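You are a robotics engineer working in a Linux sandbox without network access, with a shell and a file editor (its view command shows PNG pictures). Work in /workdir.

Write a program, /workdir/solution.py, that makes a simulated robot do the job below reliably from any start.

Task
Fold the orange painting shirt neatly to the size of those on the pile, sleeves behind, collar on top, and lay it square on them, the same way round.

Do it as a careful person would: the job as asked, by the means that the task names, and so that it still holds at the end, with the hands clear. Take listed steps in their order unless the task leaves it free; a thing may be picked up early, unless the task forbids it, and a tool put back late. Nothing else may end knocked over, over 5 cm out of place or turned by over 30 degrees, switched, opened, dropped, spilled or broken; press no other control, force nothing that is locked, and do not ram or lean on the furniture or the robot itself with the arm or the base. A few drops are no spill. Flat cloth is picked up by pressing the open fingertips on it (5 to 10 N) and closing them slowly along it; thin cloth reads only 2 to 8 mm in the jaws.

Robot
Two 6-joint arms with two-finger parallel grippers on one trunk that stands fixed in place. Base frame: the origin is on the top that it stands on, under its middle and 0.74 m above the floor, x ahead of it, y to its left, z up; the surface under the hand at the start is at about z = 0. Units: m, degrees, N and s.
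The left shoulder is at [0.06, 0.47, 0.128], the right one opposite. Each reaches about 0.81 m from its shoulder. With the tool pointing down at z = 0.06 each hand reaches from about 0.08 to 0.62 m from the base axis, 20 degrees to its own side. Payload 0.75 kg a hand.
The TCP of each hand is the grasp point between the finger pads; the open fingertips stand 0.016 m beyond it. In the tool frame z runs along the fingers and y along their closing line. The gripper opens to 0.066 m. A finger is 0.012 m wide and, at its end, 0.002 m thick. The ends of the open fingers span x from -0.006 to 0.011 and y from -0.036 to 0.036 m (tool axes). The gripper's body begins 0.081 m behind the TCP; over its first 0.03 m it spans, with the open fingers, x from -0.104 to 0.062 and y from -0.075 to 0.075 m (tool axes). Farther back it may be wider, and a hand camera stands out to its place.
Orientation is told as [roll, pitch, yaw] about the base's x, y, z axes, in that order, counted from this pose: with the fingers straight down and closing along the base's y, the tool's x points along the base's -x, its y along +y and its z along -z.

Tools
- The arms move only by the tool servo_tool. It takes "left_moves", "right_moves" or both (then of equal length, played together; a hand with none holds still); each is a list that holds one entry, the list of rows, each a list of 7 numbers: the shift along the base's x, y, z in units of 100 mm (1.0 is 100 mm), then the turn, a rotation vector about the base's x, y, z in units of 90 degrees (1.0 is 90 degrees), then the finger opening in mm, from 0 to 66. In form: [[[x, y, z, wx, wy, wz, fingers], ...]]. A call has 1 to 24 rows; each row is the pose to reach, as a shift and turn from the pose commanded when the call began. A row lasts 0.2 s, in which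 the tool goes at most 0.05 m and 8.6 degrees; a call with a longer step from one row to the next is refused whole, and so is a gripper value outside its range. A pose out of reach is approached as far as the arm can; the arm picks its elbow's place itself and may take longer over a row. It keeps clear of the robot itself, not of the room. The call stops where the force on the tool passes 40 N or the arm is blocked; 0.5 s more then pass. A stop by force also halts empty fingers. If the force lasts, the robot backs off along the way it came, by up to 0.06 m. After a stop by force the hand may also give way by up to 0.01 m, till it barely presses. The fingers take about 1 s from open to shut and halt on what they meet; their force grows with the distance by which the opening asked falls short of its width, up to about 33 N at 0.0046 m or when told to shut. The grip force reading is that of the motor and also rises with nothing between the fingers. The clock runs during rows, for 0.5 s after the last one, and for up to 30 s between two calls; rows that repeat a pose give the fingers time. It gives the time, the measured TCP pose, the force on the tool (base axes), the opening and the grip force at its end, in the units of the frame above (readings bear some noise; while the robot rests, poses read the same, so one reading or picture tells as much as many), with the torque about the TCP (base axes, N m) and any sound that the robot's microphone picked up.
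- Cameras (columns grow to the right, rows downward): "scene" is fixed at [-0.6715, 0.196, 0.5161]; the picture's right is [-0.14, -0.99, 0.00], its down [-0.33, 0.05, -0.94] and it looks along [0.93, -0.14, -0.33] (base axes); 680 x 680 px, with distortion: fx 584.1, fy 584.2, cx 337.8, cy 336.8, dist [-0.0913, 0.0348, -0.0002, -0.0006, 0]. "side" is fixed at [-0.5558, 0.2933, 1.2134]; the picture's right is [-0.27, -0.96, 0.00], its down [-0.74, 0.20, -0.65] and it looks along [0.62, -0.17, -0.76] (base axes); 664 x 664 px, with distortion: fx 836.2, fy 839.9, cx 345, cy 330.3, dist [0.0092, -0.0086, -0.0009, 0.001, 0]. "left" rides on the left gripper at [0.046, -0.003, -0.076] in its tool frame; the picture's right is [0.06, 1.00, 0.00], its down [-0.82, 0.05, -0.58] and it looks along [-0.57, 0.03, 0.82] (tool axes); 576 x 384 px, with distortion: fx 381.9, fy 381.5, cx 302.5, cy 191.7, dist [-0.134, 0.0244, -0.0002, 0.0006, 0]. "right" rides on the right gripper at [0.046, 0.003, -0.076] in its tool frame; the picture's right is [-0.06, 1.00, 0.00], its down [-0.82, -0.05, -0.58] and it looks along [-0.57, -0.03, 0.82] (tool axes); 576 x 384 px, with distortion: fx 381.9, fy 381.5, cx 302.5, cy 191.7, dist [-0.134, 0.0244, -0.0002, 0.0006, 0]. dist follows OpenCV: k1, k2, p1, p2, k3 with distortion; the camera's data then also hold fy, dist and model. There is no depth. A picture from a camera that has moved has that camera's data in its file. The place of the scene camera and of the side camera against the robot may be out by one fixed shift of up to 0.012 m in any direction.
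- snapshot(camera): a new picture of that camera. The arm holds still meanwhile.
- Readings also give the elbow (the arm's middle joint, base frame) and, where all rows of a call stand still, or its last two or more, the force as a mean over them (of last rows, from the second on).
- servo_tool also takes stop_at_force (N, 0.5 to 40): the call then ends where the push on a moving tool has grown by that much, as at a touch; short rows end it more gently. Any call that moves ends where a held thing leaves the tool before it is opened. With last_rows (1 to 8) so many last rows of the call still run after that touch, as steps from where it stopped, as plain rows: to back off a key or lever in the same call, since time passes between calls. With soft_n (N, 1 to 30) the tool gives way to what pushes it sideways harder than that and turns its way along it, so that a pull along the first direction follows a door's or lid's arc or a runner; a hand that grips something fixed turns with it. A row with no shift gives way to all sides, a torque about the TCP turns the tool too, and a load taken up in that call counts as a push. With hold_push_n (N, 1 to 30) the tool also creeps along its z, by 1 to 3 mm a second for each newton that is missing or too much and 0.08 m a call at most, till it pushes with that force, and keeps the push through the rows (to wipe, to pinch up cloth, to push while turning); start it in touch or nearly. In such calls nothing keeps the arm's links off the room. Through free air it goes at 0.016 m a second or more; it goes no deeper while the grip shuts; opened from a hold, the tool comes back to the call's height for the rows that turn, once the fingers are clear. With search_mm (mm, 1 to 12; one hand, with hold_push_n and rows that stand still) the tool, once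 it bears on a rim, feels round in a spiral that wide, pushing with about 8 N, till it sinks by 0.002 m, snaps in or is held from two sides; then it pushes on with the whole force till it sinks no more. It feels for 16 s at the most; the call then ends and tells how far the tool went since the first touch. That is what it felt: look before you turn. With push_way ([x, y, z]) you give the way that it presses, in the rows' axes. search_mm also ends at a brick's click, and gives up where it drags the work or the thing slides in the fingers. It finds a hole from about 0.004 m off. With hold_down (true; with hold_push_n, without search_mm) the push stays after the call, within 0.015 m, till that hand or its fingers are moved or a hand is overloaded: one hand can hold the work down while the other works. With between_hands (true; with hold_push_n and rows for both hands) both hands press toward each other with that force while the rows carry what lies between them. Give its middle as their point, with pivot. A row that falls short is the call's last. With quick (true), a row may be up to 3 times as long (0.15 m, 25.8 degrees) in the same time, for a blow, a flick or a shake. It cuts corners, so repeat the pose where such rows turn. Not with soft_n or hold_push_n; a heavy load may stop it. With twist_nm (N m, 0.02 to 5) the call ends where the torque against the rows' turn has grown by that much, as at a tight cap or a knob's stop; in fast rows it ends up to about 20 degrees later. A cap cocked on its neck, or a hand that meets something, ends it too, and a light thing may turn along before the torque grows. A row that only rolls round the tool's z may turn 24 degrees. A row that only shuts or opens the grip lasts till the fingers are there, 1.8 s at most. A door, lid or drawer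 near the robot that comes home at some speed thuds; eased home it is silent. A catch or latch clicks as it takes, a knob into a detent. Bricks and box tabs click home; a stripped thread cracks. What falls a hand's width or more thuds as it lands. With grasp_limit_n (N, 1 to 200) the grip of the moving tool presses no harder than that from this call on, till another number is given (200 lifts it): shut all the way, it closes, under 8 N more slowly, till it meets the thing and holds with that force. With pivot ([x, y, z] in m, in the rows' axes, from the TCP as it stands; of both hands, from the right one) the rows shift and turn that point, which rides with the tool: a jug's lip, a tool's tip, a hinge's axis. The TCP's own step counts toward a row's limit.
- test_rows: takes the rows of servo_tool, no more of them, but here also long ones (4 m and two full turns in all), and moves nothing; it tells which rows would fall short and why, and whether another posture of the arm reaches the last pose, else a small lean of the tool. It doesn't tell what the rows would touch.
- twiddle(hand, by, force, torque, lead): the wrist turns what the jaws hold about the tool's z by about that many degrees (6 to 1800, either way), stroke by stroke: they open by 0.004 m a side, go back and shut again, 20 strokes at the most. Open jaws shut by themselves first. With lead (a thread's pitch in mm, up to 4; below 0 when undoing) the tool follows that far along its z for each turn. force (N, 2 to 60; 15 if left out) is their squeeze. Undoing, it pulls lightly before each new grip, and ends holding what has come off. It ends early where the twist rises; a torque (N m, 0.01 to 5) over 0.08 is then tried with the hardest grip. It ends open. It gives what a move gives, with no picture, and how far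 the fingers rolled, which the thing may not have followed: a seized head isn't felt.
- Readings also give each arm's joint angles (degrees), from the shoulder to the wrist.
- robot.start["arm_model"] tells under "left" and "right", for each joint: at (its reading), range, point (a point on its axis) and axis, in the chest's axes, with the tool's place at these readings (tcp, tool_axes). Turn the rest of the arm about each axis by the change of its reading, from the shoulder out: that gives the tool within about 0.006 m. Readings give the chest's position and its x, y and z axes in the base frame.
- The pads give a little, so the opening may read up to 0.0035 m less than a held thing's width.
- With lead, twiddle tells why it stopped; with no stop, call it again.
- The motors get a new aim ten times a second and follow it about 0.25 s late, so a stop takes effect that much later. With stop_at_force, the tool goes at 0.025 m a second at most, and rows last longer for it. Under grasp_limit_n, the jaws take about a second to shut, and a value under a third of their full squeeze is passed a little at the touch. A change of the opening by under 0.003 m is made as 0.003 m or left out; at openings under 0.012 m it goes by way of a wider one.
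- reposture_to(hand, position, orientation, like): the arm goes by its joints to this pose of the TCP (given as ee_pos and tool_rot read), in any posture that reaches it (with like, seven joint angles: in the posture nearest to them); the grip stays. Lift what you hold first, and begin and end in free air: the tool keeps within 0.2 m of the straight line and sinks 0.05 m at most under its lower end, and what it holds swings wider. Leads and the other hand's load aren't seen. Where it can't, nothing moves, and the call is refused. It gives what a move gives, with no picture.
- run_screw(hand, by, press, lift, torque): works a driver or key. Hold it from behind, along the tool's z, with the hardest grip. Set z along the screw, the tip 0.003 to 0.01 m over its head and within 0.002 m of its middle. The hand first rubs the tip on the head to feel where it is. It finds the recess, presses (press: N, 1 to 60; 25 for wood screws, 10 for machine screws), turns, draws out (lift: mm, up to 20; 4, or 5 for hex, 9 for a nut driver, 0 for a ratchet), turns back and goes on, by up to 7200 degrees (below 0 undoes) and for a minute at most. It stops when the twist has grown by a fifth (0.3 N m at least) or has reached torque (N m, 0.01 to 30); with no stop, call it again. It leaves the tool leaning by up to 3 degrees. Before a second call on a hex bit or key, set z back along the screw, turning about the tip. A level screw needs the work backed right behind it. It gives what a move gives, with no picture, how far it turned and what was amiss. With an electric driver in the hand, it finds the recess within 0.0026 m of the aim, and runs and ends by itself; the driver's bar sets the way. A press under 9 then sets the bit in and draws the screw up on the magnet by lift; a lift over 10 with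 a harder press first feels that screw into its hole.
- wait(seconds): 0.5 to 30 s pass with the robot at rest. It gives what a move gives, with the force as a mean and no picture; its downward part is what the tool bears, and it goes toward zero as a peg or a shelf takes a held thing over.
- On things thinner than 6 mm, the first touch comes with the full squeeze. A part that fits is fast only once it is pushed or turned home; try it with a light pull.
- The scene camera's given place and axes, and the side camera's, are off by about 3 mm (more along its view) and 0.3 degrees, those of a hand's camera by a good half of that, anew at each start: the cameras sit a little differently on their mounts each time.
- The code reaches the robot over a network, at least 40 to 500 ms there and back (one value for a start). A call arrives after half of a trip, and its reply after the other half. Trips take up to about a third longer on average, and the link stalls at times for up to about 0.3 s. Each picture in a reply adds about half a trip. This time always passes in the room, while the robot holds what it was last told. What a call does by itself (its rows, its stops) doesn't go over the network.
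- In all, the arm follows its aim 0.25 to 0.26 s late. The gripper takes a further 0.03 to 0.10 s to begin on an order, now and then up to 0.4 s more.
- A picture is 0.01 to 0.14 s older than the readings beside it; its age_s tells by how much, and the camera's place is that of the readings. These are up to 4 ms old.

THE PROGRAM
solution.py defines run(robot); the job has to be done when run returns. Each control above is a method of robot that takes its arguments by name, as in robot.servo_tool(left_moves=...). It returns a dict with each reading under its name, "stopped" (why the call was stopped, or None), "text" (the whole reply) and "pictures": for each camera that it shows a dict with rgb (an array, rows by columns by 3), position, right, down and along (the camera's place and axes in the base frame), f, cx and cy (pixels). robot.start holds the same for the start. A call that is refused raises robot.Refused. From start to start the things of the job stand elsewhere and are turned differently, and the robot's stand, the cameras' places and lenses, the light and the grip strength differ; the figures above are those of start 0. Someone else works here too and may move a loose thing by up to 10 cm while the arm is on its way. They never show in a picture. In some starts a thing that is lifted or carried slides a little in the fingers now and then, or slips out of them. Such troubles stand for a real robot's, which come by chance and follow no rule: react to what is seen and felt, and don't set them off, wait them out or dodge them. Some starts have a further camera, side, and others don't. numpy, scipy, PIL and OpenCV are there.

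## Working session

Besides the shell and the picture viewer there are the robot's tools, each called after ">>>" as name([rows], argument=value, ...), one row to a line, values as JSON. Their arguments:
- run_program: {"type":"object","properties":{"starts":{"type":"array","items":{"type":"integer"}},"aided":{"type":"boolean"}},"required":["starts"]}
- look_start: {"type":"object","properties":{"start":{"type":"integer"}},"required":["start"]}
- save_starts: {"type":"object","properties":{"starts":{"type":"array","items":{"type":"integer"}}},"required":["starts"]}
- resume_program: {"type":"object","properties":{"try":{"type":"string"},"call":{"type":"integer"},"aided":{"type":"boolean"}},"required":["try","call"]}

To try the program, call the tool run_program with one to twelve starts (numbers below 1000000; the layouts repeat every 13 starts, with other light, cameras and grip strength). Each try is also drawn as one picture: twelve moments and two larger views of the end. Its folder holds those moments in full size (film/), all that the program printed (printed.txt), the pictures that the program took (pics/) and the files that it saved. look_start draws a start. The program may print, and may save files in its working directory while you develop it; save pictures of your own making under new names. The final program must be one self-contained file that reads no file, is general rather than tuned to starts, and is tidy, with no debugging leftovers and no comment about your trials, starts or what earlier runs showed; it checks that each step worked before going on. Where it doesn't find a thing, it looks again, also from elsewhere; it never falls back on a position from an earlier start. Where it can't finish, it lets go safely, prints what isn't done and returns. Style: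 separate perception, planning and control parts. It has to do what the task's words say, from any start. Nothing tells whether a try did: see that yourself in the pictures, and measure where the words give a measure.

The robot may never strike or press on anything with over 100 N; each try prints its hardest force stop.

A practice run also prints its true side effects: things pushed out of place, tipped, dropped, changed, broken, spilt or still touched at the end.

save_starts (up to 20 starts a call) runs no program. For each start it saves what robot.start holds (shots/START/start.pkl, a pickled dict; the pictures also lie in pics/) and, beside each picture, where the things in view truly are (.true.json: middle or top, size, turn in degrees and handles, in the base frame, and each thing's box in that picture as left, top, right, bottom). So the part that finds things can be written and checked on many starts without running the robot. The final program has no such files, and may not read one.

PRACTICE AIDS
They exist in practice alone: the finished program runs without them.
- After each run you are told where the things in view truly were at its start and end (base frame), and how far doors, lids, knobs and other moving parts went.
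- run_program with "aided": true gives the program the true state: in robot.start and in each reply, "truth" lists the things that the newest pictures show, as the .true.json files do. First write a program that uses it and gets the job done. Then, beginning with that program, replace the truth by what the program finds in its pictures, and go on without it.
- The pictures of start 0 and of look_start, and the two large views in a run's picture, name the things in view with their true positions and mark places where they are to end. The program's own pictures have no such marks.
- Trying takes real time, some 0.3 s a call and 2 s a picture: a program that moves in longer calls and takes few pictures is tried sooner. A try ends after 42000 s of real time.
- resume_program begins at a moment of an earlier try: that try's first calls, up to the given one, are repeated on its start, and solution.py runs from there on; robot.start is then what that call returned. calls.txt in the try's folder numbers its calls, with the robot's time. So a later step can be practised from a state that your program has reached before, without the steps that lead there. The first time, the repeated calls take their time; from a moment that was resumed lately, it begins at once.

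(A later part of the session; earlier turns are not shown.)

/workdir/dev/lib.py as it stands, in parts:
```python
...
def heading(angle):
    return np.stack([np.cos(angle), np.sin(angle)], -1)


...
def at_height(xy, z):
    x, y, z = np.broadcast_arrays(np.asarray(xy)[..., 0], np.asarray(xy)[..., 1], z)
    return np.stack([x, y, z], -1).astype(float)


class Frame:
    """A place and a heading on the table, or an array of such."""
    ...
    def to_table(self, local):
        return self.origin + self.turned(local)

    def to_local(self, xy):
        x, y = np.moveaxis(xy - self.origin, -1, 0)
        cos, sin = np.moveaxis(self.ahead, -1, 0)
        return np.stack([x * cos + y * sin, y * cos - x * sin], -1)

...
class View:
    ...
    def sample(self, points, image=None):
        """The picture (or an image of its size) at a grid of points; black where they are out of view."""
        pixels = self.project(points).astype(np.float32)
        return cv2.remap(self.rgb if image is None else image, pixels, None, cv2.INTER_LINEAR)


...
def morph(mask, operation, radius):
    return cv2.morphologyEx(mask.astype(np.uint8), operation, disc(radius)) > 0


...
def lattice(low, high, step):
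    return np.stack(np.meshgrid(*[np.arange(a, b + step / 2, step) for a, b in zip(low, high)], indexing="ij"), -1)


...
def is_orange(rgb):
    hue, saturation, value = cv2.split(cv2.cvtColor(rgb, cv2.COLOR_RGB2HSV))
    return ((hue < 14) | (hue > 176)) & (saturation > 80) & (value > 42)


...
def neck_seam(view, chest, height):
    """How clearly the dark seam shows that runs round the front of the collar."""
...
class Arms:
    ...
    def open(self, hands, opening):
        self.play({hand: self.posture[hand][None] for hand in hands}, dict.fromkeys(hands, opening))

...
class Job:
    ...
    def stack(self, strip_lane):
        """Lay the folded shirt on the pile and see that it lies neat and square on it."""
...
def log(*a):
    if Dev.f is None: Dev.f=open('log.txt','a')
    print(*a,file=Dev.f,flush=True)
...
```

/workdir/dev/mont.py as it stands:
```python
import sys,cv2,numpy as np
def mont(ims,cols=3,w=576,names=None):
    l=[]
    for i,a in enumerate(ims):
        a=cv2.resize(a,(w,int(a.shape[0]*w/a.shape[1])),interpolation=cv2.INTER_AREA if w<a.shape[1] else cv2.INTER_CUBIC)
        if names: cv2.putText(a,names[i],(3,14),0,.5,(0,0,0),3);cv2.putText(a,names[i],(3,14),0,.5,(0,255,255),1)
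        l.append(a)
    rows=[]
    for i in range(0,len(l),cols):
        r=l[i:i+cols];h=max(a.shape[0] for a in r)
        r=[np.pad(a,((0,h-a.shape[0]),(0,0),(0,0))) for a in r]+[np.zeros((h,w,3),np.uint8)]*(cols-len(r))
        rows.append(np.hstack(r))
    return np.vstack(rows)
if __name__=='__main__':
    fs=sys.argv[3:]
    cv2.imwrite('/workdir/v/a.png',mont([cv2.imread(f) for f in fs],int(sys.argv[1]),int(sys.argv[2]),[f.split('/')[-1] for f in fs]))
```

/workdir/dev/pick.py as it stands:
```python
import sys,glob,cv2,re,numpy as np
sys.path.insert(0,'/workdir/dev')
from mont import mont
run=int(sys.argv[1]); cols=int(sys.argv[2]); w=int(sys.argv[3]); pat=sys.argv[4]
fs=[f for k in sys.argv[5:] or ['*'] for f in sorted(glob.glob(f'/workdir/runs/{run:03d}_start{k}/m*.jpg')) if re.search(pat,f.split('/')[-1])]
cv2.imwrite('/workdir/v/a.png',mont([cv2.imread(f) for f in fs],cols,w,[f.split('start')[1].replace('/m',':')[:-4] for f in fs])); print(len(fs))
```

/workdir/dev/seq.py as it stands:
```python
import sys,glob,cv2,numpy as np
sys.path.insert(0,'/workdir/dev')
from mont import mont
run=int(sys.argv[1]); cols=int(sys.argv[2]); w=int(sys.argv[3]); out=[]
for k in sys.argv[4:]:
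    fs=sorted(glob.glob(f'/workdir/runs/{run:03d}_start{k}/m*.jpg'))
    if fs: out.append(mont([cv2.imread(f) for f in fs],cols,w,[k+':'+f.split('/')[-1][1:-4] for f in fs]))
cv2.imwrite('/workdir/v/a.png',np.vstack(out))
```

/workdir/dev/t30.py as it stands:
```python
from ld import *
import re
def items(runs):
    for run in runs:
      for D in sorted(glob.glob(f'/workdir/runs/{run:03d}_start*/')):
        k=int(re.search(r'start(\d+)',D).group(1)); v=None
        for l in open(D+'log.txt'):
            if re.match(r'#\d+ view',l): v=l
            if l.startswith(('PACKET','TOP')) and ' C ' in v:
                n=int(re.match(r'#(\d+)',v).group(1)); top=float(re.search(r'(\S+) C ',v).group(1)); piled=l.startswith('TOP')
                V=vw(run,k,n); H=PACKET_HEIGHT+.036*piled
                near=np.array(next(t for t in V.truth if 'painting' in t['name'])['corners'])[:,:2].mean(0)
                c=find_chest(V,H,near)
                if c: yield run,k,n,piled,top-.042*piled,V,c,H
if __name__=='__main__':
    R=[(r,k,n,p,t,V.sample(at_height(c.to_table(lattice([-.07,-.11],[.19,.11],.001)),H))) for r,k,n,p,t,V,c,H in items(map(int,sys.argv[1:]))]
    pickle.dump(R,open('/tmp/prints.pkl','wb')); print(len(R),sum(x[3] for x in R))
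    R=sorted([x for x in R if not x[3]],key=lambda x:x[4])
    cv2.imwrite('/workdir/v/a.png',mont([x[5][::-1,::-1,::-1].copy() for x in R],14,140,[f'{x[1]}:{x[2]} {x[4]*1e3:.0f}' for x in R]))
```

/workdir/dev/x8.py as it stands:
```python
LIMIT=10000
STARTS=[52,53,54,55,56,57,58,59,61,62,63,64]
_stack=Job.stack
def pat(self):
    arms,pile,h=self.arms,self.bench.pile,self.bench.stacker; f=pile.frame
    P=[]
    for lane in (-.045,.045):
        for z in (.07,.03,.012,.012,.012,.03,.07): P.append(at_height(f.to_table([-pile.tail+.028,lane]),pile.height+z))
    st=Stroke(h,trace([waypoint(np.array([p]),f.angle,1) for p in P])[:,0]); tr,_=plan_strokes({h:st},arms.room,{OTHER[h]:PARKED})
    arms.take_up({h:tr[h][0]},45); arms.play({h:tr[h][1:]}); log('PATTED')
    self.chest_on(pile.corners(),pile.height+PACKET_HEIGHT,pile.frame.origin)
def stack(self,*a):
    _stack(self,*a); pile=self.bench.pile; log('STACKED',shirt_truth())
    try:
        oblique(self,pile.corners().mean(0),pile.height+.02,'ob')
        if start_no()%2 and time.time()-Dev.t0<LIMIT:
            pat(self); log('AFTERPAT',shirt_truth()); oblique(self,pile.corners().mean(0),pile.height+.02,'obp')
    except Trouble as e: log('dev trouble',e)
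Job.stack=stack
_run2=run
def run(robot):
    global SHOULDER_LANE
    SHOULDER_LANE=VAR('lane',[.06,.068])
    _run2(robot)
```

```bash
cd /workdir; grep -n -i "pat\b\|smooth\|iron\|flatten" dev/x2.py dev/x4.py dev/x8.py dev/x10.py | cut -c1-200; cat dev/x10.py | head -50; cat dev/rs.sh
```

```text
dev/x2.py:35:    global IRONING,RISE
dev/x2.py:36:    IRONING=VAR('iron',[0,.03]); RISE=VAR('rise',[1,.6])
dev/x4.py:13:def iron(job,s0,s1,t0,t1,z,op=20):
dev/x8.py:4:def pat(self):
dev/x8.py:17:            pat(self); log('AFTERPAT',shirt_truth()); oblique(self,pile.corners().mean(0),pile.height+.02,'obp')
def run(robot):
    arms=Arms(robot); out=[]; rng=np.random.default_rng(start_no())
    w=[4,26,44,26][start_no()]; robot.servo_tool(left_moves=[[[0,0,0,0,0,0,w]]*2],right_moves=[[[0,0,0,0,0,0,w]]*2])
    while len(out)<400 and time.time()-Dev.t0<420:
        hand=HANDS[rng.integers(2)]; mast=rng.random()<.4
        c=np.zeros(2) if mast else SHOULDER[hand][:2]
        u=heading(SIDE[hand]*(rng.uniform(-.7,1.9) if mast else rng.uniform(-2.0,-.2)))
        tips=at_height(c+(np.linspace(.16,.05,17) if mast else np.linspace(.22,.10,17))[:,None]*u,rng.choice([0,0,.03,.055,.055,.09,.13]))
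        d=rng.uniform(0,7); axes=turn(2,d)@turn(1,rng.uniform(0,.8))@turn(2,-d)@tool_axes(rng.uniform(0,7),0)
        Q,ok=joints_for(hand,tcp_at(tips,axes),np.tile(axes,(17,1,1)))
        n=np.argmin(np.r_[ok,False])
        if n<8: continue
        high=joints_for(hand,tcp_at(tips[0]+[0,0,.1]+at_height(.04*u,0),axes),axes)
        if not high[1]: continue
        Q=np.vstack([np.linspace(arms.posture[hand],high[0],7)[1:],Q[:n]])
        o,A=arms.order[hand]; tcp,ax=tool_pose(hand,Q)
        rows=np.column_stack([10*(tcp-o),turn_between(A,ax)/(np.pi/2),np.full(len(Q),w)])
        try: t=robot.test_rows(**{hand+'_moves':[rows.tolist()]})['text']
        except robot.Refused as e: t='REFUSED '+str(e)
        out.append((hand,Q,t,mast,w))
    pickle.dump(out,open('map.pkl','wb')); print(len(out))
#!/bin/bash
cd /workdir; d=$(ls -d runs/* | tail -1); date; echo $d
grep "STRIP\|PACKET\|TOP\|PINCH\|expected\|^ \[\|MOVE\|LETGO" $d/log.txt | cut -c1-170
[ -z "$KEEP" ] && rm -f $(ls $d/m*pinch.jpg | head -2); b=$(basename $d); dev/py dev/seq.py $((10#${b%%_*})) 3 450 ${b##*start}
```

```bash
cd /workdir; cat dev/x8.py | head -24; sed -n 10,30p dev/x4.py; grep -h "^STACKED\|^AFTERPAT" runs/02[12]_start*/log.txt | sed -E "s/'name': 'orange painting shirt', //; s/'own_corners.*//" | cut -c1-220
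```

```text
LIMIT=10000
STARTS=[52,53,54,55,56,57,58,59,61,62,63,64]
_stack=Job.stack
def pat(self):
    arms,pile,h=self.arms,self.bench.pile,self.bench.stacker; f=pile.frame
    P=[]
    for lane in (-.045,.045):
        for z in (.07,.03,.012,.012,.012,.03,.07): P.append(at_height(f.to_table([-pile.tail+.028,lane]),pile.height+z))
    st=Stroke(h,trace([waypoint(np.array([p]),f.angle,1) for p in P])[:,0]); tr,_=plan_strokes({h:st},arms.room,{OTHER[h]:PARKED})
    arms.take_up({h:tr[h][0]},45); arms.play({h:tr[h][1:]}); log('PATTED')
    self.chest_on(pile.corners(),pile.height+PACKET_HEIGHT,pile.frame.origin)
def stack(self,*a):
    _stack(self,*a); pile=self.bench.pile; log('STACKED',shirt_truth())
    try:
        oblique(self,pile.corners().mean(0),pile.height+.02,'ob')
        if start_no()%2 and time.time()-Dev.t0<LIMIT:
            pat(self); log('AFTERPAT',shirt_truth()); oblique(self,pile.corners().mean(0),pile.height+.02,'obp')
    except Trouble as e: log('dev trouble',e)
Job.stack=stack
_run2=run
def run(robot):
    global SHOULDER_LANE
    SHOULDER_LANE=VAR('lane',[.06,.068])
    _run2(robot)
    _pi2(self,hands,push,tuck)
    for h in hands: cv2.imwrite(f'm{Dev.calls+1:03d}_pinch.jpg',self.view(h).rgb[...,::-1])
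Arms.pinch=pi2
def iron(job,s0,s1,t0,t1,z,op=20):
    b=job.bench; p=b.pile; signs=np.sign(b.side*p.frame.ahead[0])*np.array([1,-1]); H=[b.folder,b.stacker]
    rows=trace([waypoint(at_height(p.frame.to_table(np.column_stack([[s]*2,signs*t])),p.height+zz),p.frame.angle,0.1) for s,t,zz in ((s0-.02,t0,.1),(s0,t0,z),(s0*.67+s1*.33,t0*.67+t1*.33,z),(s0*.33+s1*.67,t0*.33+t1*.67,z),(s1,t1,z),(s1,t1,z),(s1,t1,.1))])
    inward=unit((rows[:,::-1]-rows)[...,:2]); tr,_=plan_strokes({h:Stroke(h,rows[:,i],-9,.25*inward[:,i]) for i,h in enumerate(H)},job.arms.room)
    job.arms.take_up({h:t[0] for h,t in tr.items()},op)
    for h in H: job.arms.anchor(h)
    job.arms.play({h:t[1:5] for h,t in tr.items()}); job.arms.play({h:t[5:] for h,t in tr.items()})
PACKET_LENGTH=.236; STACK_WIPE=.04; PACKET_BITE=.05; PACKET_BACK=.022; STACK_HELD=.05; STACK_SWEEP=.015; STACK_FLOOR=.022
def run(robot):
    job=resumed(robot,*RESUME[start_no()]); bench,room=job.bench,job.arms.room
    try:
        sight=job.look(.008); strip=Oblong(sight,bench.side*np.pi/2); log('STRIP',strip.frame.origin,np.degrees(strip.frame.angle),strip.length,strip.width)
        m=plan_half_fold(bench,room,strip); job.act(m); log('expected',strip.frame.to_local(m.outcome)[:2,0])
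        sight=job.look(.012); packet=Oblong(sight,strip.frame.angle); closeup(sight.views[0],packet.frame.to_table([.115,0]),packet.frame.angle,.015,'packet')
        log('PACKET',strip.frame.to_local(packet.frame.to_table([[0,0],[packet.length,0]])),np.degrees(packet.frame.angle),packet.length,packet.width)
        job.act(plan_stacking(bench,room,packet))
        top_of(job,'piled')
    except Trouble: job.let_go()
STACKED {'centre': [0.114, -0.251, 0.057], 'corners': [[0.015, -0.324, 0.064], [0.199, -0.346, 0.043], [0.235, -0.187, 0.066], [0.055, -0.144, 0.055]], 'top_z': 0.083, 
AFTERPAT {'centre': [0.112, -0.25, 0.055], 'corners': [[0.008, -0.323, 0.052], [0.199, -0.346, 0.043], [0.233, -0.187, 0.068], [0.049, -0.143, 0.049]], 'top_z': 0.081, 
STACKED {'centre': [0.225, 0.243, 0.056], 'corners': [[0.315, 0.322, 0.073], [0.124, 0.34, 0.063], [0.117, 0.183, 0.053], [0.296, 0.138, 0.064]], 'top_z': 0.084, 
STACKED {'centre': [0.232, 0.264, 0.055], 'corners': [[0.327, 0.174, 0.048], [0.309, 0.361, 0.061], [0.121, 0.339, 0.058], [0.138, 0.169, 0.048]], 'top_z': 0.088, 
STACKED {'centre': [0.177, -0.241, 0.058], 'corners': [[0.075, -0.164, 0.064], [0.121, -0.36, 0.054], [0.294, -0.285, 0.053], [0.261, -0.137, 0.043]], 'top_z': 0.093, 
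AFTERPAT {'centre': [0.176, -0.241, 0.057], 'corners': [[0.071, -0.167, 0.061], [0.117, -0.36, 0.047], [0.294, -0.286, 0.055], [0.261, -0.136, 0.043]], 'top_z': 0.088, 
STACKED {'centre': [0.198, -0.256, 0.056], 'corners': [[0.081, -0.211, 0.064], [0.165, -0.381, 0.057], [0.334, -0.281, 0.063], [0.262, -0.134, 0.055]], 'top_z': 0.081, 
STACKED 18 {'centre': [0.162, -0.229, 0.062], 'corners': [[0.076, -0.163, 0.061], [0.088, -0.309, 0.047], [0.296, -0.294, 0.044], [0.269, -0.133, 0.047]], 'top_z': 0.096, 
STACKED 11 {'centre': [0.256, -0.284, 0.056], 'corners': [[0.169, -0.362, 0.059], [0.356, -0.387, 0.045], [0.383, -0.223, 0.043], [0.194, -0.165, 0.047]], 'top_z': 0.1, 
```

```bash
cd /workdir/runs; for k in 92 93 106 102 91; do grep -h "^AIR\|^PITCH\|^PACKET" 026_start$k/log.txt | sed -E "s/ C \[.*//; s/^PACKET.*(L [0-9.]+).*/$k \1/; s/PITCH cost.*rel/rel/; s/AIR/ /" | tr -d '\n' | sed "s/$k L/\n$k L/g; s/, /,/g"; done; echo; cd ../dev; ./py pick.py 26 8 240 'air' 92 93 106 91
```

```text
92 L 0.243rel [[-16,13,-6],[-20,32,6]]  [[-140,83,180],[-152,-39,175]] neck [[-73,14,155]]  [[-135,65,135],[-136,-62,132]] neck [[-62,0,112]]  [[-46,64,87],[-46,-62,82]] neck [[29,7,56]]  [[-7,63,48],[-10,-62,42]] neck [[61,10,8]]
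93 L 0.243rel [[-7,37,9],[0,39,-8]]  [[-136,90,183],[-158,-25,182]] neck [[-72,19,174]]  [[-134,62,140],[-133,-58,140]] neck [[-61,3,126]]  [[-47,61,94],[-47,-59,92]] neck [[25,3,72]]  [[-8,62,54],[-7,-58,52]] neck [[61,3,26]]
93 L 0.235rel [[-17,29,7],[-17,40,-3]]  [[-150,87,194],[-171,-26,194]] neck [[-86,10,196]]  [[-142,58,150],[-140,-56,148]] neck [[-65,-2,150]]  [[-53,57,87],[-52,-57,100]] neck [[25,-1,93]]  [[-10,59,56],[-10,-58,55]] neck [[67,0,48]]
93 L 0.235rel [[-6,31,6],[-1,39,-8]]  [[-148,88,188],[-175,-26,193]] neck [[-87,7,190]]  [[-139,59,149],[-143,-60,147]] neck [[-64,-8,141]]  [[-49,60,100],[-54,-61,97]] neck [[25,-7,87]]  [[-5,60,56],[-12,-60,57]] neck [[63,-10,37]]
106 L 0.231rel [[-9,33,8],[-1,39,-8]]  [[-179,54,193],[-176,-54,192]] neck [[-108,-3,202]]  [[-121,52,138],[-124,-55,134]] neck [[-52,-7,145]]  [[-53,53,101],[-56,-54,95]] neck [[15,-6,104]]  [[-9,53,53],[-12,-55,52]] neck [[58,-9,54]]
106 L 0.236rel [[-10,35,15],[0,39,-8]]  [[-149,85,193],[-164,-22,186]] neck [[-74,19,197]]  [[-142,57,148],[-141,-53,140]] neck [[-59,5,144]]  [[-52,56,97],[-52,-54,92]] neck [[30,4,90]]  [[-10,55,56],[-10,-53,47]] neck [[68,4,36]]
102 L 0.236rel [[1,41,9],[-1,39,-8]]rel [[1,39,8],[-1,39,-8]]rel [[1,41,9],[0,34,-6]]  [[-124,107,158],[-161,13,154]] neck [[-65,16,184]]  [[-134,48,143],[-134,-52,136]] neck [[-46,-10,157]]  [[-59,48,92],[-60,-51,87]] neck [[27,-12,99]]  [[-8,47,41],[-7,-52,36]] neck [[75,-10,39]]
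102 L 0.238rel [[0,22,1],[1,39,-8]]  [[-154,84,189],[-173,-20,184]] neck [[-81,7,182]]  [[-137,51,146],[-140,-54,140]] neck [[-57,-15,129]]  [[-51,50,102],[-52,-54,91]] neck [[28,-14,82]]  [[-11,52,53],[-11,-54,50]] neck [[64,-15,28]]
102 L 0.235
102 L 0.241rel [[1,41,9],[-1,39,-8]]  [[-146,86,181],[-167,-27,177]] neck [[-70,8,180]]  [[-134,57,138],[-136,-58,135]] neck [[-47,-7,133]]  [[-51,56,88],[-49,-58,88]] neck [[33,-6,71]]  [[-10,56,48],[-10,-58,46]] neck [[66,-7,20]]
91 L 0.237
91 L 0.222rel [[-17,31,5],[-17,44,-8]]  [[-181,63,202],[-181,-60,197]] neck [[-113,15,220]]  [[-122,62,136],[-127,-61,135]] neck [[-56,13,155]]  [[-55,62,101],[-56,-61,96]] neck [[13,17,113]]  [[-10,61,57],[-13,-60,52]] neck [[55,17,59]]
91 L 0.231
91 L 0.229rel [[-18,35,7],[-17,36,-6]]rel [[-17,28,5],[-17,40,-5]]  [[-146,76,186],[-159,-34,178]] neck [[-70,13,195]]  [[-137,55,144],[-138,-56,135]] neck [[-56,6,148]]  [[-51,55,94],[-49,-55,85]] neck [[31,11,89]]  [[-10,55,54],[-10,-56,42]] neck [[70,10,41]]
32
```

View /workdir/v/a.png

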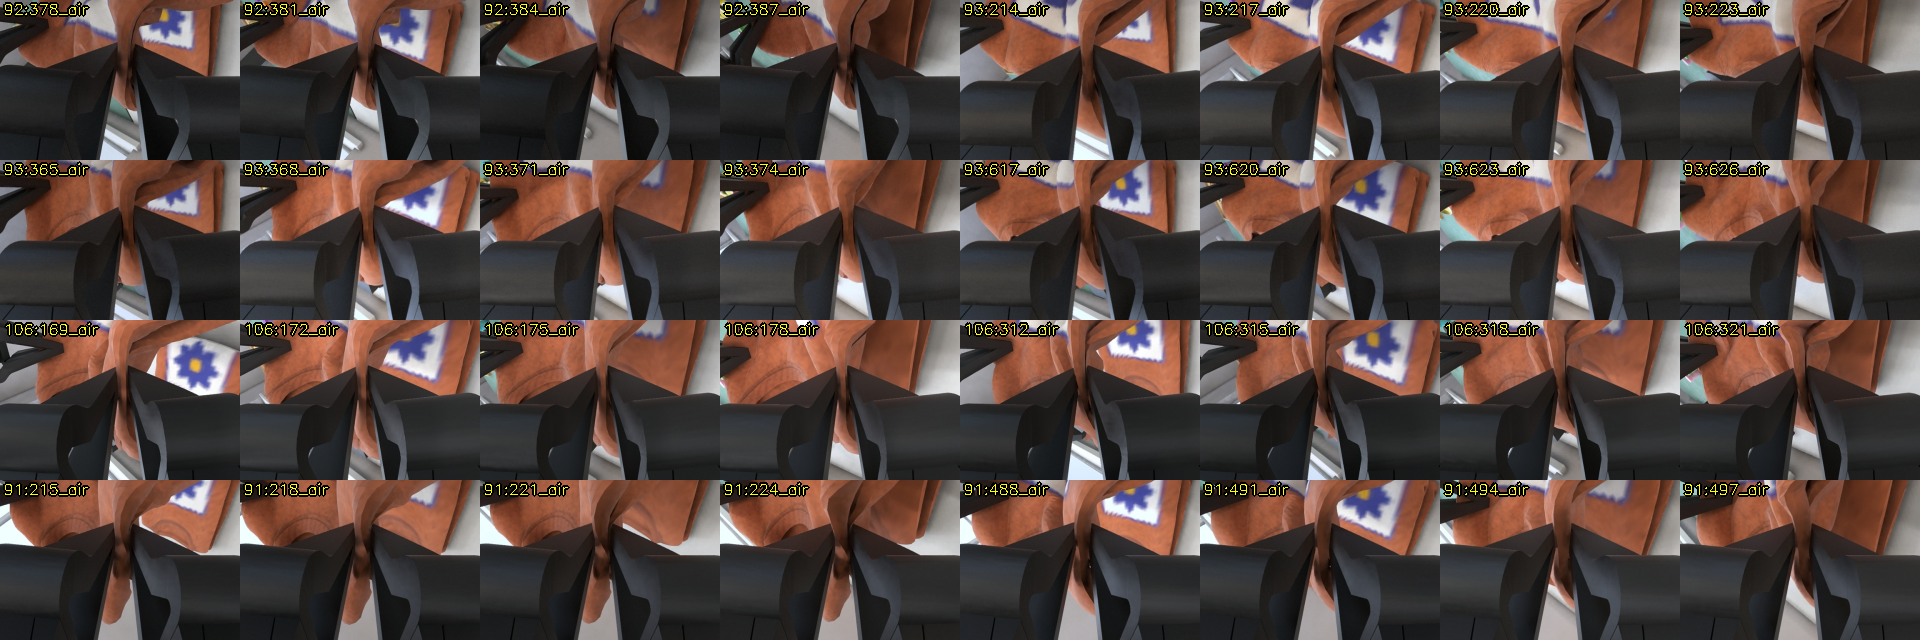

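```bash
cd /workdir/dev; cat > t37.py <<'EOF'
from t30 import *
R=[]
for r,k,n,p,t,V,c,H in items(map(int,sys.argv[1:])):
    T=next(t for t in V.truth if 'painting' in t['name']); neck=c.to_local(np.array(T['neck'][:2]))
    R.append((r,k,n,p,neck,T['neck'][2]-.042*p,V.sample(at_height(c.to_table(lattice([.08,-.08],[.2,.08],.001)),H-.018))))
pickle.dump(R,open('/tmp/collars.pkl','wb'))
R=sorted([x for x in R if x[3]],key=lambda x:x[4][0]); ims=[]
for x in R:
    a=x[6].copy(); cv2.circle(a,(int(x[4][1]*1e3+80),int(x[4][0]*1e3-80)),2,(0,255,255),-1); ims.append(a[::-1,::-1,::-1].copy())
cv2.imwrite('/workdir/v/a.png',mont(ims,8,240,[f'{x[1]}:{x[2]} {x[4][0]*1e3:.0f} z{x[5]*1e3:.0f}' for x in R]))
EOF
./py t37.py 21 22 23 26
```

```text
(no output)
```

View /workdir/v/a.png

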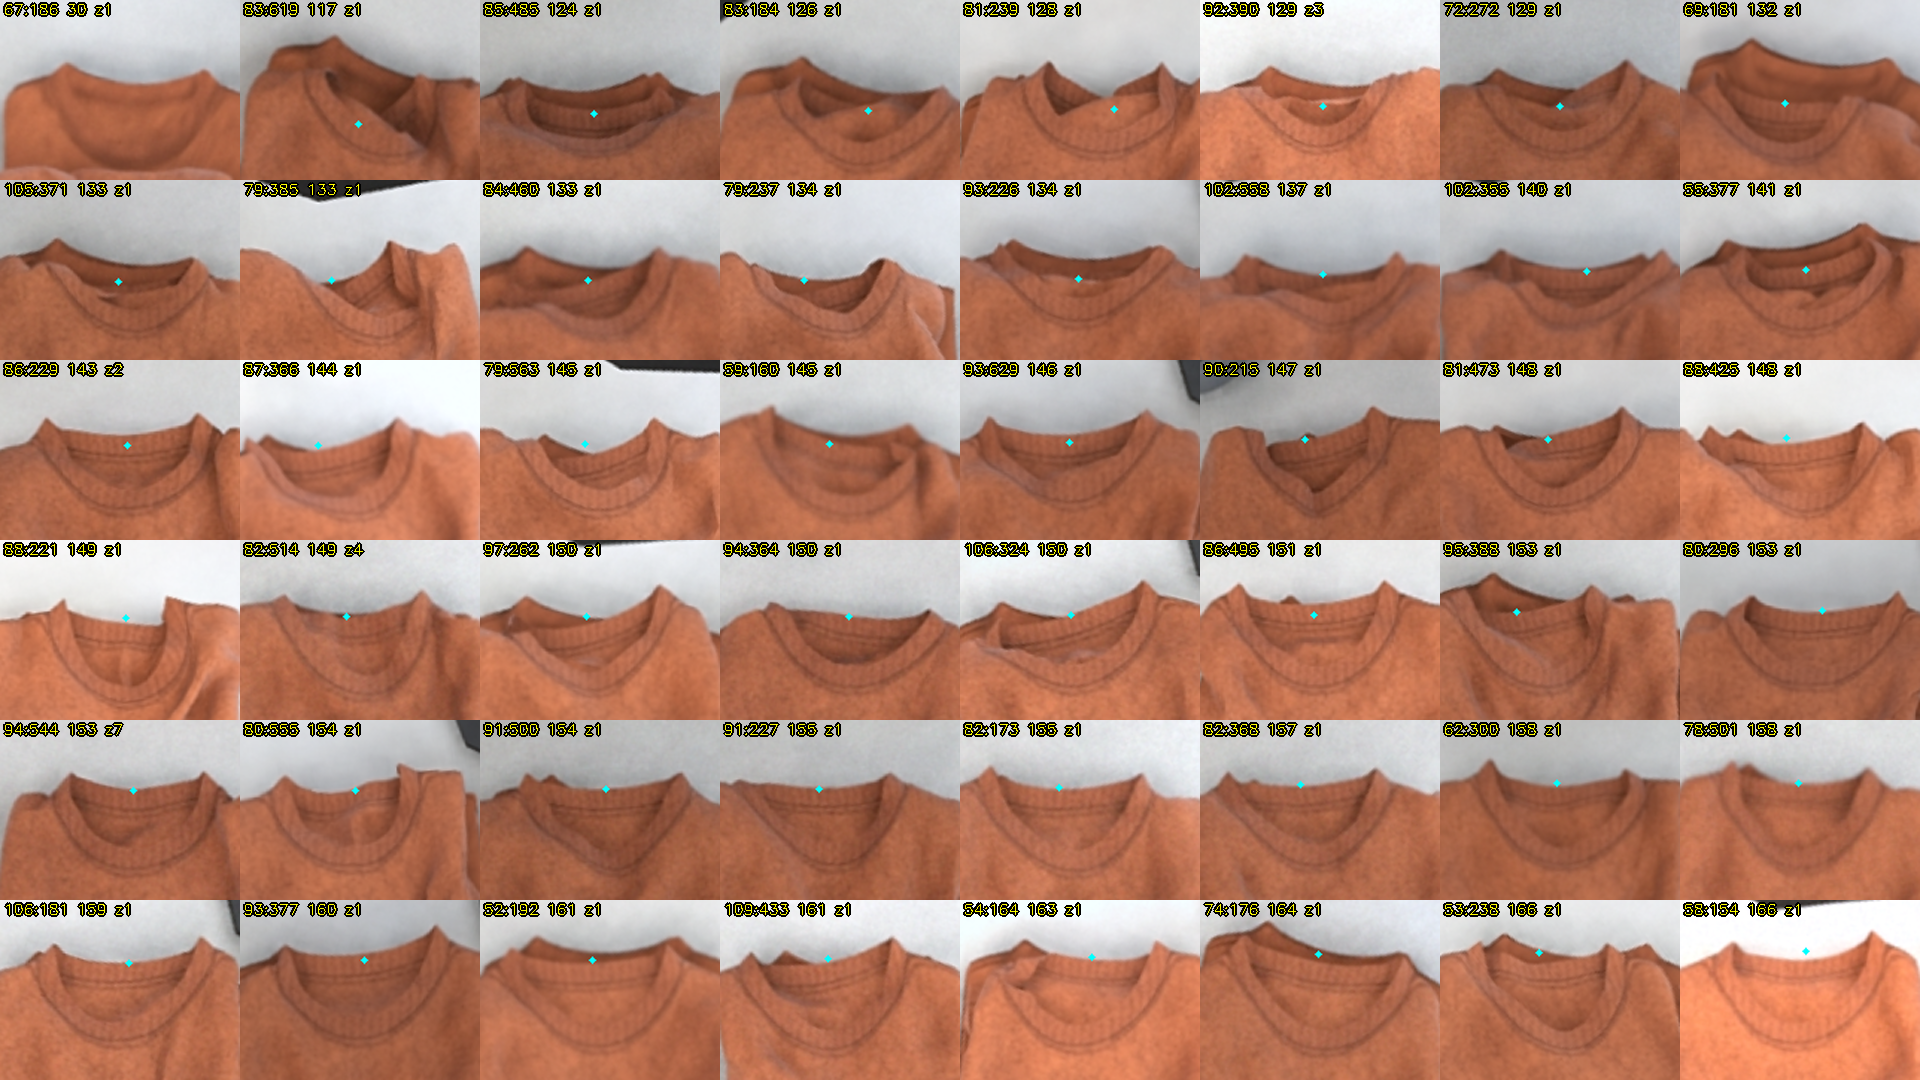

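```bash
cd /workdir/dev; cat > t38.py <<'EOF'
from t30 import *
f='/tmp/collars2.pkl'
if not os.path.exists(f):
    R=[]
    for r,k,n,p,t,V,c,H in items((21,22,23,26)):
        T=next(t for t in V.truth if 'painting' in t['name']); neck=c.to_local(np.array(T['neck'][:2]))
        R.append((r,k,n,p,neck,neck_seam(V,c,H-.018),V.sample(at_height(c.to_table(lattice([.05,-.11],[.21,.11],.001)),H-.018))))
    pickle.dump(R,open(f,'wb'))
R=pickle.load(open(f,'rb'))
def samp(rgb,P): return cv2.remap(rgb,np.float32((P-[.05,-.11])[...,::-1]*1000),None,cv2.INTER_LINEAR)
def seam(rgb,P,pen=.04):
    shade=np.log(samp(rgb,P)[...,0]+5.); shade=cv2.GaussianBlur(shade,(0,0),.6,sigmaY=1.5)
    g=np.clip(np.minimum(shade[:,:-6],shade[:,6:])-shade[:,3:-3],-.03,.1); best=g[0]
    for row in g[1:]: best=row+ndimage.grey_dilation(best,structure=[-pen,0,-pen])
    return best.max()/len(g)
def back(rgb):
    y=np.arange(-.028,.0281,.001)[:,None]; x=np.arange(.126,.165,.001)[None]+6*y*y
    return max(seam(rgb,np.stack(np.broadcast_arrays(x+s*y,y+d),-1),.06) for s in (-.1,0,.1) for d in (-.01,0,.01))
def bp(rgb):
    L=np.log(rgb[...,0]+5.).astype(np.float32); o=morph(is_orange(rgb),cv2.MORPH_ERODE,2); d=np.clip(cv2.GaussianBlur(L,(0,0),1.5)-cv2.medianBlur(cv2.resize(rgb[...,0],None,fx=1,fy=1),9).astype(np.float32).__add__(5).__array_wrap__(np.log(cv2.medianBlur(np.ascontiguousarray(rgb[...,0]),9)+5.)).astype(np.float32),-.08,.02)*o
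    return cv2.GaussianBlur(d.astype(np.float32),(0,0),1.2)
def ncc(a,b):
    A,B=bp(a),bp(b); best=-1
    for ang in range(-8,9,2):
        T=cv2.warpAffine(A,cv2.getRotationMatrix2D((110,80),ang,1),A.shape[::-1])[30:120,45:175]
        best=max(best,cv2.matchTemplate(B[15:135,30:190],T,cv2.TM_CCOEFF_NORMED).max())
    return best
if __name__=='__main__':
  out=[]
  for a,b in zip(R,R[1:]):
    if b[3] and not a[3] and a[:2]==b[:2]: out.append((b[4][0]*1e3,f'{b[1]}:{b[2]} table {a[4][0]*1e3:.0f} front {b[5]/a[5]:.2f} back {back(a[6]):.3f} {back(b[6]):.3f} r {back(b[6])/back(a[6]):.2f} rf {back(b[6])/a[5]:.2f} ncc {ncc(a[6],b[6]):.2f}'))
  for n,s in sorted(out): print(round(n),s)
EOF
./py t38.py 2>&1 | grep -v Warn
```

```text
30 67:186 table 152 front 0.32 back 0.043 0.059 r 1.35 rf 0.86 ncc 0.18
117 83:619 table 155 front 0.89 back 0.035 0.048 r 1.35 rf 1.02 ncc 0.28
124 85:485 table 148 front 0.72 back 0.052 0.079 r 1.52 rf 1.17 ncc 0.24
126 83:184 table 138 front 0.96 back 0.021 0.063 r 3.07 rf 1.25 ncc 0.37
128 81:239 table 153 front 0.82 back 0.061 0.051 r 0.84 rf 0.74 ncc 0.40
129 92:390 table 154 front 0.85 back 0.078 0.078 r 1.00 rf 1.05 ncc 0.32
129 72:272 table 157 front 1.09 back 0.052 0.062 r 1.20 rf 1.01 ncc 0.39
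132 69:181 table 151 front 0.81 back 0.041 0.098 r 2.40 rf 1.55 ncc 0.16
133 105:371 table 156 front 0.84 back 0.059 0.096 r 1.63 rf 1.33 ncc 0.43
133 79:385 table 154 front 0.64 back 0.058 0.045 r 0.79 rf 0.70 ncc 0.14
133 84:460 table 160 front 0.80 back 0.026 0.098 r 3.71 rf 2.07 ncc 0.32
134 79:237 table 152 front 0.89 back 0.048 0.060 r 1.24 rf 0.91 ncc 0.46
134 93:226 table 162 front 0.87 back 0.049 0.069 r 1.39 rf 0.88 ncc 0.45
137 102:558 table 160 front 0.67 back 0.043 0.058 r 1.35 rf 0.88 ncc 0.35
140 102:355 table 149 front 0.80 back 0.028 0.089 r 3.21 rf 1.88 ncc 0.30
141 55:377 table 168 front 0.75 back 0.046 0.100 r 2.17 rf 1.31 ncc 0.25
143 86:229 table 155 front 1.03 back 0.057 0.044 r 0.78 rf 0.61 ncc 0.49
144 87:366 table 150 front 1.00 back 0.033 0.018 r 0.56 rf 0.38 ncc 0.39
145 79:563 table 147 front 1.11 back 0.045 0.058 r 1.29 rf 0.88 ncc 0.33
145 59:160 table 164 front 0.68 back 0.024 0.084 r 3.45 rf 1.53 ncc 0.37
146 93:629 table 158 front 0.90 back 0.059 0.039 r 0.66 rf 0.48 ncc 0.41
147 90:215 table 153 front 1.04 back 0.044 0.035 r 0.80 rf 0.53 ncc 0.36
148 81:473 table 150 front 1.41 back 0.049 0.060 r 1.22 rf 1.00 ncc 0.36
148 88:425 table 154 front 0.64 back 0.066 0.052 r 0.80 rf 0.69 ncc 0.27
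149 88:221 table 147 front 1.24 back 0.039 0.046 r 1.18 rf 1.05 ncc 0.32
149 82:514 table 149 front 1.06 back 0.041 0.078 r 1.90 rf 1.34 ncc 0.29
150 97:262 table 160 front 0.87 back 0.052 0.067 r 1.30 rf 0.88 ncc 0.32
150 94:364 table 148 front 0.97 back 0.046 0.032 r 0.70 rf 0.44 ncc 0.34
150 106:324 table 159 front 0.98 back 0.075 0.063 r 0.85 rf 0.88 ncc 0.43
151 86:495 table 162 front 0.99 back 0.059 0.061 r 1.02 rf 0.81 ncc 0.38
153 95:388 table 152 front 0.69 back 0.045 0.075 r 1.65 rf 1.13 ncc 0.20
153 80:296 table 156 front 1.07 back 0.041 0.058 r 1.40 rf 0.88 ncc 0.27
153 94:544 table 158 front 0.89 back 0.075 0.055 r 0.74 rf 0.69 ncc 0.58
154 80:555 table 151 front 1.05 back 0.035 0.028 r 0.79 rf 0.40 ncc 0.28
154 91:500 table 157 front 0.89 back 0.055 0.051 r 0.92 rf 0.69 ncc 0.55
155 91:227 table 148 front 0.92 back 0.045 0.048 r 1.05 rf 0.65 ncc 0.52
155 82:173 table 156 front 1.01 back 0.042 0.042 r 1.00 rf 0.62 ncc 0.34
157 82:368 table 152 front 1.00 back 0.040 0.034 r 0.85 rf 0.51 ncc 0.44
158 62:300 table 156 front 0.96 back 0.037 0.039 r 1.05 rf 0.56 ncc 0.44
158 78:501 table 157 front 1.12 back 0.027 0.041 r 1.55 rf 0.80 ncc 0.48
159 106:181 table 156 front 1.01 back 0.051 0.056 r 1.10 rf 0.69 ncc 0.62
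160 93:377 table 163 front 1.11 back 0.057 0.036 r 0.62 rf 0.49 ncc 0.45
161 52:192 table 161 front 0.99 back 0.054 0.076 r 1.40 rf 1.17 ncc 0.57
161 109:433 table 160 front 1.37 back 0.040 0.060 r 1.51 rf 1.16 ncc 0.42
163 54:164 table 156 front 1.04 back 0.037 0.035 r 0.95 rf 0.52 ncc 0.44
164 74:176 table 160 front 1.05 back 0.046 0.049 r 1.05 rf 0.70 ncc 0.57
166 53:238 table 169 front 0.80 back 0.054 0.054 r 0.99 rf 0.66 ncc 0.39
166 58:154 table 164 front 1.07 back 0.032 0.039 r 1.23 rf 0.54 ncc 0.41
```

```bash
cd /workdir/dev; cat > t39.py <<'EOF'
from t38 import *
xy=lattice([.05,-.11],[.21,.11],.001)
def dark(rgb):
    L=cv2.GaussianBlur(np.log(rgb[...,1]+5.),(0,0),1.5); o=morph(is_orange(rgb),cv2.MORPH_ERODE,2)
    z=o&(np.abs(xy[...,1])<.04)&(xy[...,0]>.135)&(xy[...,0]<.175); ref=o&(np.abs(xy[...,1])<.06)&(xy[...,0]>.07)&(xy[...,0]<.11)
    return np.median(L[ref])-np.percentile(L[z],15) if z.sum()>20 else 0
def ushape(rgb):
    rays = np.arange(0.05, 0.085, 0.001)[:, None] * heading(np.radians(np.r_[95:265]))[:, None]
    return seam(rgb,[.165,0]+rays,.07)
out=[];P=[]
for a,b in zip(R,R[1:]):
    if b[3] and not a[3] and a[:2]==b[:2]:
        out.append((b[4][0]*1e3,f'{b[1]}:{b[2]} front {b[5]/a[5]:.2f} u {ushape(b[6])/ushape(a[6]):.2f} dark {dark(a[6]):.2f} {dark(b[6]):.2f} score {b[5]/a[5]-dark(b[6])+dark(a[6]):.2f}'))
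for n,s in sorted(out): print(round(n),s)
EOF
./py t39.py 2>&1 | grep -v Warn
```

```text
30 67:186 front 0.32 u 0.23 dark 0.33 0.06 score 0.58
117 83:619 front 0.89 u 0.42 dark 0.24 0.46 score 0.67
124 85:485 front 0.72 u 0.81 dark 0.21 0.37 score 0.57
126 83:184 front 0.96 u 2.50 dark 0.18 0.45 score 0.69
128 81:239 front 0.82 u 0.51 dark 0.28 0.38 score 0.71
129 92:390 front 0.85 u 0.65 dark 0.28 0.32 score 0.80
129 72:272 front 1.09 u 1.09 dark 0.28 0.33 score 1.04
132 69:181 front 0.81 u 0.79 dark 0.20 0.28 score 0.72
133 105:371 front 0.84 u 0.76 dark 0.33 0.34 score 0.83
133 79:385 front 0.64 u 0.29 dark 0.32 0.32 score 0.63
133 84:460 front 0.80 u 0.66 dark 0.26 0.44 score 0.62
134 79:237 front 0.89 u 1.13 dark 0.27 0.49 score 0.67
134 93:226 front 0.87 u 0.79 dark 0.18 0.37 score 0.68
137 102:558 front 0.67 u 0.56 dark 0.31 0.29 score 0.69
140 102:355 front 0.80 u 0.43 dark 0.31 0.27 score 0.84
141 55:377 front 0.75 u 0.67 dark 0.26 0.38 score 0.62
143 86:229 front 1.03 u 1.12 dark 0.27 0.21 score 1.09
144 87:366 front 1.00 u 0.54 dark 0.22 0.35 score 0.87
145 79:563 front 1.11 u 1.02 dark 0.24 0.33 score 1.02
145 59:160 front 0.68 u 0.62 dark 0.17 0.31 score 0.55
146 93:629 front 0.90 u 0.50 dark 0.29 0.30 score 0.89
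147 90:215 front 1.04 u 1.74 dark 0.17 0.25 score 0.97
148 81:473 front 1.41 u 1.51 dark 0.25 0.37 score 1.29
148 88:425 front 0.64 u 0.56 dark 0.17 0.34 score 0.47
149 88:221 front 1.24 u 1.29 dark 0.28 0.18 score 1.33
149 82:514 front 1.06 u 2.05 dark 0.15 0.13 score 1.07
150 97:262 front 0.87 u 0.51 dark 0.22 0.33 score 0.76
150 94:364 front 0.97 u 0.72 dark 0.15 0.22 score 0.91
150 106:324 front 0.98 u 0.95 dark 0.20 0.31 score 0.87
151 86:495 front 0.99 u 1.31 dark 0.22 0.25 score 0.97
153 95:388 front 0.69 u 0.59 dark 0.29 0.28 score 0.69
153 80:296 front 1.07 u 1.63 dark 0.24 0.28 score 1.03
153 94:544 front 0.89 u 0.78 dark 0.23 0.22 score 0.90
154 80:555 front 1.05 u 0.84 dark 0.21 0.24 score 1.01
154 91:500 front 0.89 u 0.82 dark 0.28 0.20 score 0.97
155 91:227 front 0.92 u 0.62 dark 0.27 0.23 score 0.96
155 82:173 front 1.01 u 0.83 dark 0.27 0.17 score 1.11
157 82:368 front 1.00 u 0.55 dark 0.20 0.21 score 0.99
158 62:300 front 0.96 u 0.97 dark 0.17 0.21 score 0.92
158 78:501 front 1.12 u 1.16 dark 0.36 0.32 score 1.16
159 106:181 front 1.01 u 0.99 dark 0.22 0.20 score 1.04
160 93:377 front 1.11 u 1.16 dark 0.19 0.17 score 1.13
161 52:192 front 0.99 u 0.99 dark 0.26 0.27 score 0.97
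161 109:433 front 1.37 u 1.45 dark 0.24 0.24 score 1.36
163 54:164 front 1.04 u 1.01 dark 0.21 0.26 score 1.00
164 74:176 front 1.05 u 1.11 dark 0.16 0.30 score 0.91
166 53:238 front 0.80 u 0.55 dark 0.19 0.18 score 0.82
166 58:154 front 1.07 u 1.07 dark 0.16 0.17 score 1.07
```

```bash
cd /workdir/dev; cat > t40.py <<'EOF'
from ld import *
import re
for run in map(int,sys.argv[1:]):
  for D in sorted(glob.glob(f'/workdir/runs/{run:03d}_start*/')):
    k=int(re.search(r'start(\d+)',D).group(1)); L=open(D+'log.txt').read().split('\n'); out=[]
    for i,l in enumerate(L):
        if not l.startswith('MOVE half_fold'): continue
        seg=L[i+1:i+60]; j=next((n for n,x in enumerate(seg) if x.startswith(('held','LETGO'))),None)
        if j is None: continue
        tw=[x for x in L[:i] if x.startswith('TOWED')][-1]; m=re.search(r'\[ *(\S+) +(\S+?) *\] (\S+) L (\S+)',tw); x,y,an,Ln=map(float,m.groups()); F=Frame([x,y],np.radians(an))
        tips=np.array(re.search(r'tips \[(.*?)\]',tw).group(1).split(),float).reshape(2,2); s=[]
        for x in seg[:j]:
            if 'PINCH' not in x: continue
            h=re.search(r'PINCH (\w)',x).group(1); w=float(re.search(r' w ([\d.]+)',x).group(1)); P=np.array(re.search(r'\[(.*?)\]',x).group(1).split(),float); p=F.to_local(P[:2])
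            t=tips[0 if p[1]>0 else 1]; far=(h=='r')==(an>0)
            s.append(f"{'S' if far else 'F'} in{(t[0]-p[0])*1e3:.0f} y{abs(p[1]-tips[:,1].mean())*1e3:.0f} z{P[2]*1e3:.0f} w{w}")
        out.append(re.match(r'#(\d+)',seg[0]).group(1)+' '+' '.join(sorted(s))+(' OK' if 'True' in seg[j] else ' X'))
    print(k,re.search(r'slight (\S+)',L[0]).group(1) if 'slight' in L[0] else '',' | '.join(out))
EOF
./py t40.py 26; ./py pick.py 26 9 210 towed
```

```text
102 0.012 151 F in25 y70 z1 w1.9 S in17 y67 z-4 w1.9 OK | 312 F in24 y68 z2 w1.6 S in16 y66 z-4 w0.0 X | 320 F in44 y67 z2 w4.3 S in36 y63 z-2 w3.8 OK | 501 F in24 y70 z2 w1.4 S in22 y65 z-4 w0.0 X | 509 F in37 y68 z2 w7.0 S in37 y63 z-2 w1.9 OK
103 0.016 
105 0.012 278 F in23 y68 z-4 w0.7 S in18 y65 z4 w1.1 X | 287 F in40 y68 z-3 w2.0 S in38 y68 z4 w4.5 OK | 541 F in27 y68 z-3 w1.0 S in25 y65 z4 w1.9 X | 549 F in45 y68 z-4 w7.0 S in38 y66 z5 w5.0 OK
106 0.016 146 F in27 y69 z3 w2.7 S in23 y68 z2 w2.4 OK | 281 F in28 y67 z3 w4.1 S in30 y66 z3 w0.0 X | 289 F in45 y65 z4 w3.8 S in39 y66 z3 w4.9 OK
109 0.016 144 F in28 y69 z2 w3.4 S in29 y67 z4 w3.2 OK | 390 F in30 y67 z4 w0.0 S in25 y67 z5 w5.5 X | 398 F in45 y66 z3 w4.2 S in40 y65 z6 w3.6 OK
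91 0.016 166 F in29 y70 z4 w0.0 S in24 y65 z5 w3.9 X | 177 F in40 y67 z4 w6.0 S in41 y62 z4 w5.3 OK | 434 F in26 y67 z4 w0.0 S in21 y66 z4 w0.0 X | 442 F in43 y68 z4 w6.3 S in37 y66 z4 w5.7 OK
92 0.012 346 F in21 y68 z-3 w4.0 S in20 y68 z3 w0.0 X | 354 F in45 y69 z-1 w6.0 S in38 y66 z4 w5.5 OK
93 0.012 191 F in23 y68 z2 w1.8 S in23 y67 z7 w4.3 OK | 342 F in26 y69 z2 w4.3 S in22 y65 z7 w3.6 OK | 593 F in23 y66 z1 w2.7 S in20 y67 z7 w3.6 OK
94 0.016 136 F in31 y67 z3 w0.0 S in25 y67 z1 w0.5 X | 144 F in45 y66 z3 w4.8 S in40 y65 z2 w2.2 OK | 313 F in31 y67 z3 w0.0 S in24 y67 z1 w1.2 X | 321 F in44 y69 z3 w2.4 S in38 y66 z2 w5.0 OK | 501 F in27 y67 z3 w0.0 S in21 y67 z1 w2.6 X | 509 F in44 y69 z3 w6.7 S in40 y67 z2 w5.0 OK
95 0.012 346 F in24 y67 z4 w0.0 S in16 y65 z4 w1.6 X | 354 F in41 y69 z5 w5.4 S in41 y64 z5 w4.8 OK
96 0.016 200 F in31 y69 z4 w3.9 S in26 y68 z4 w2.7 OK
97 0.012 226 F in26 y67 z2 w3.5 S in22 y68 z4 w1.8 OK | 415 F in24 y67 z1 w2.8 S in20 y67 z4 w0.0 X | 425 F in42 y67 z2 w6.9 S in42 y64 z6 w2.3 OK
36
```

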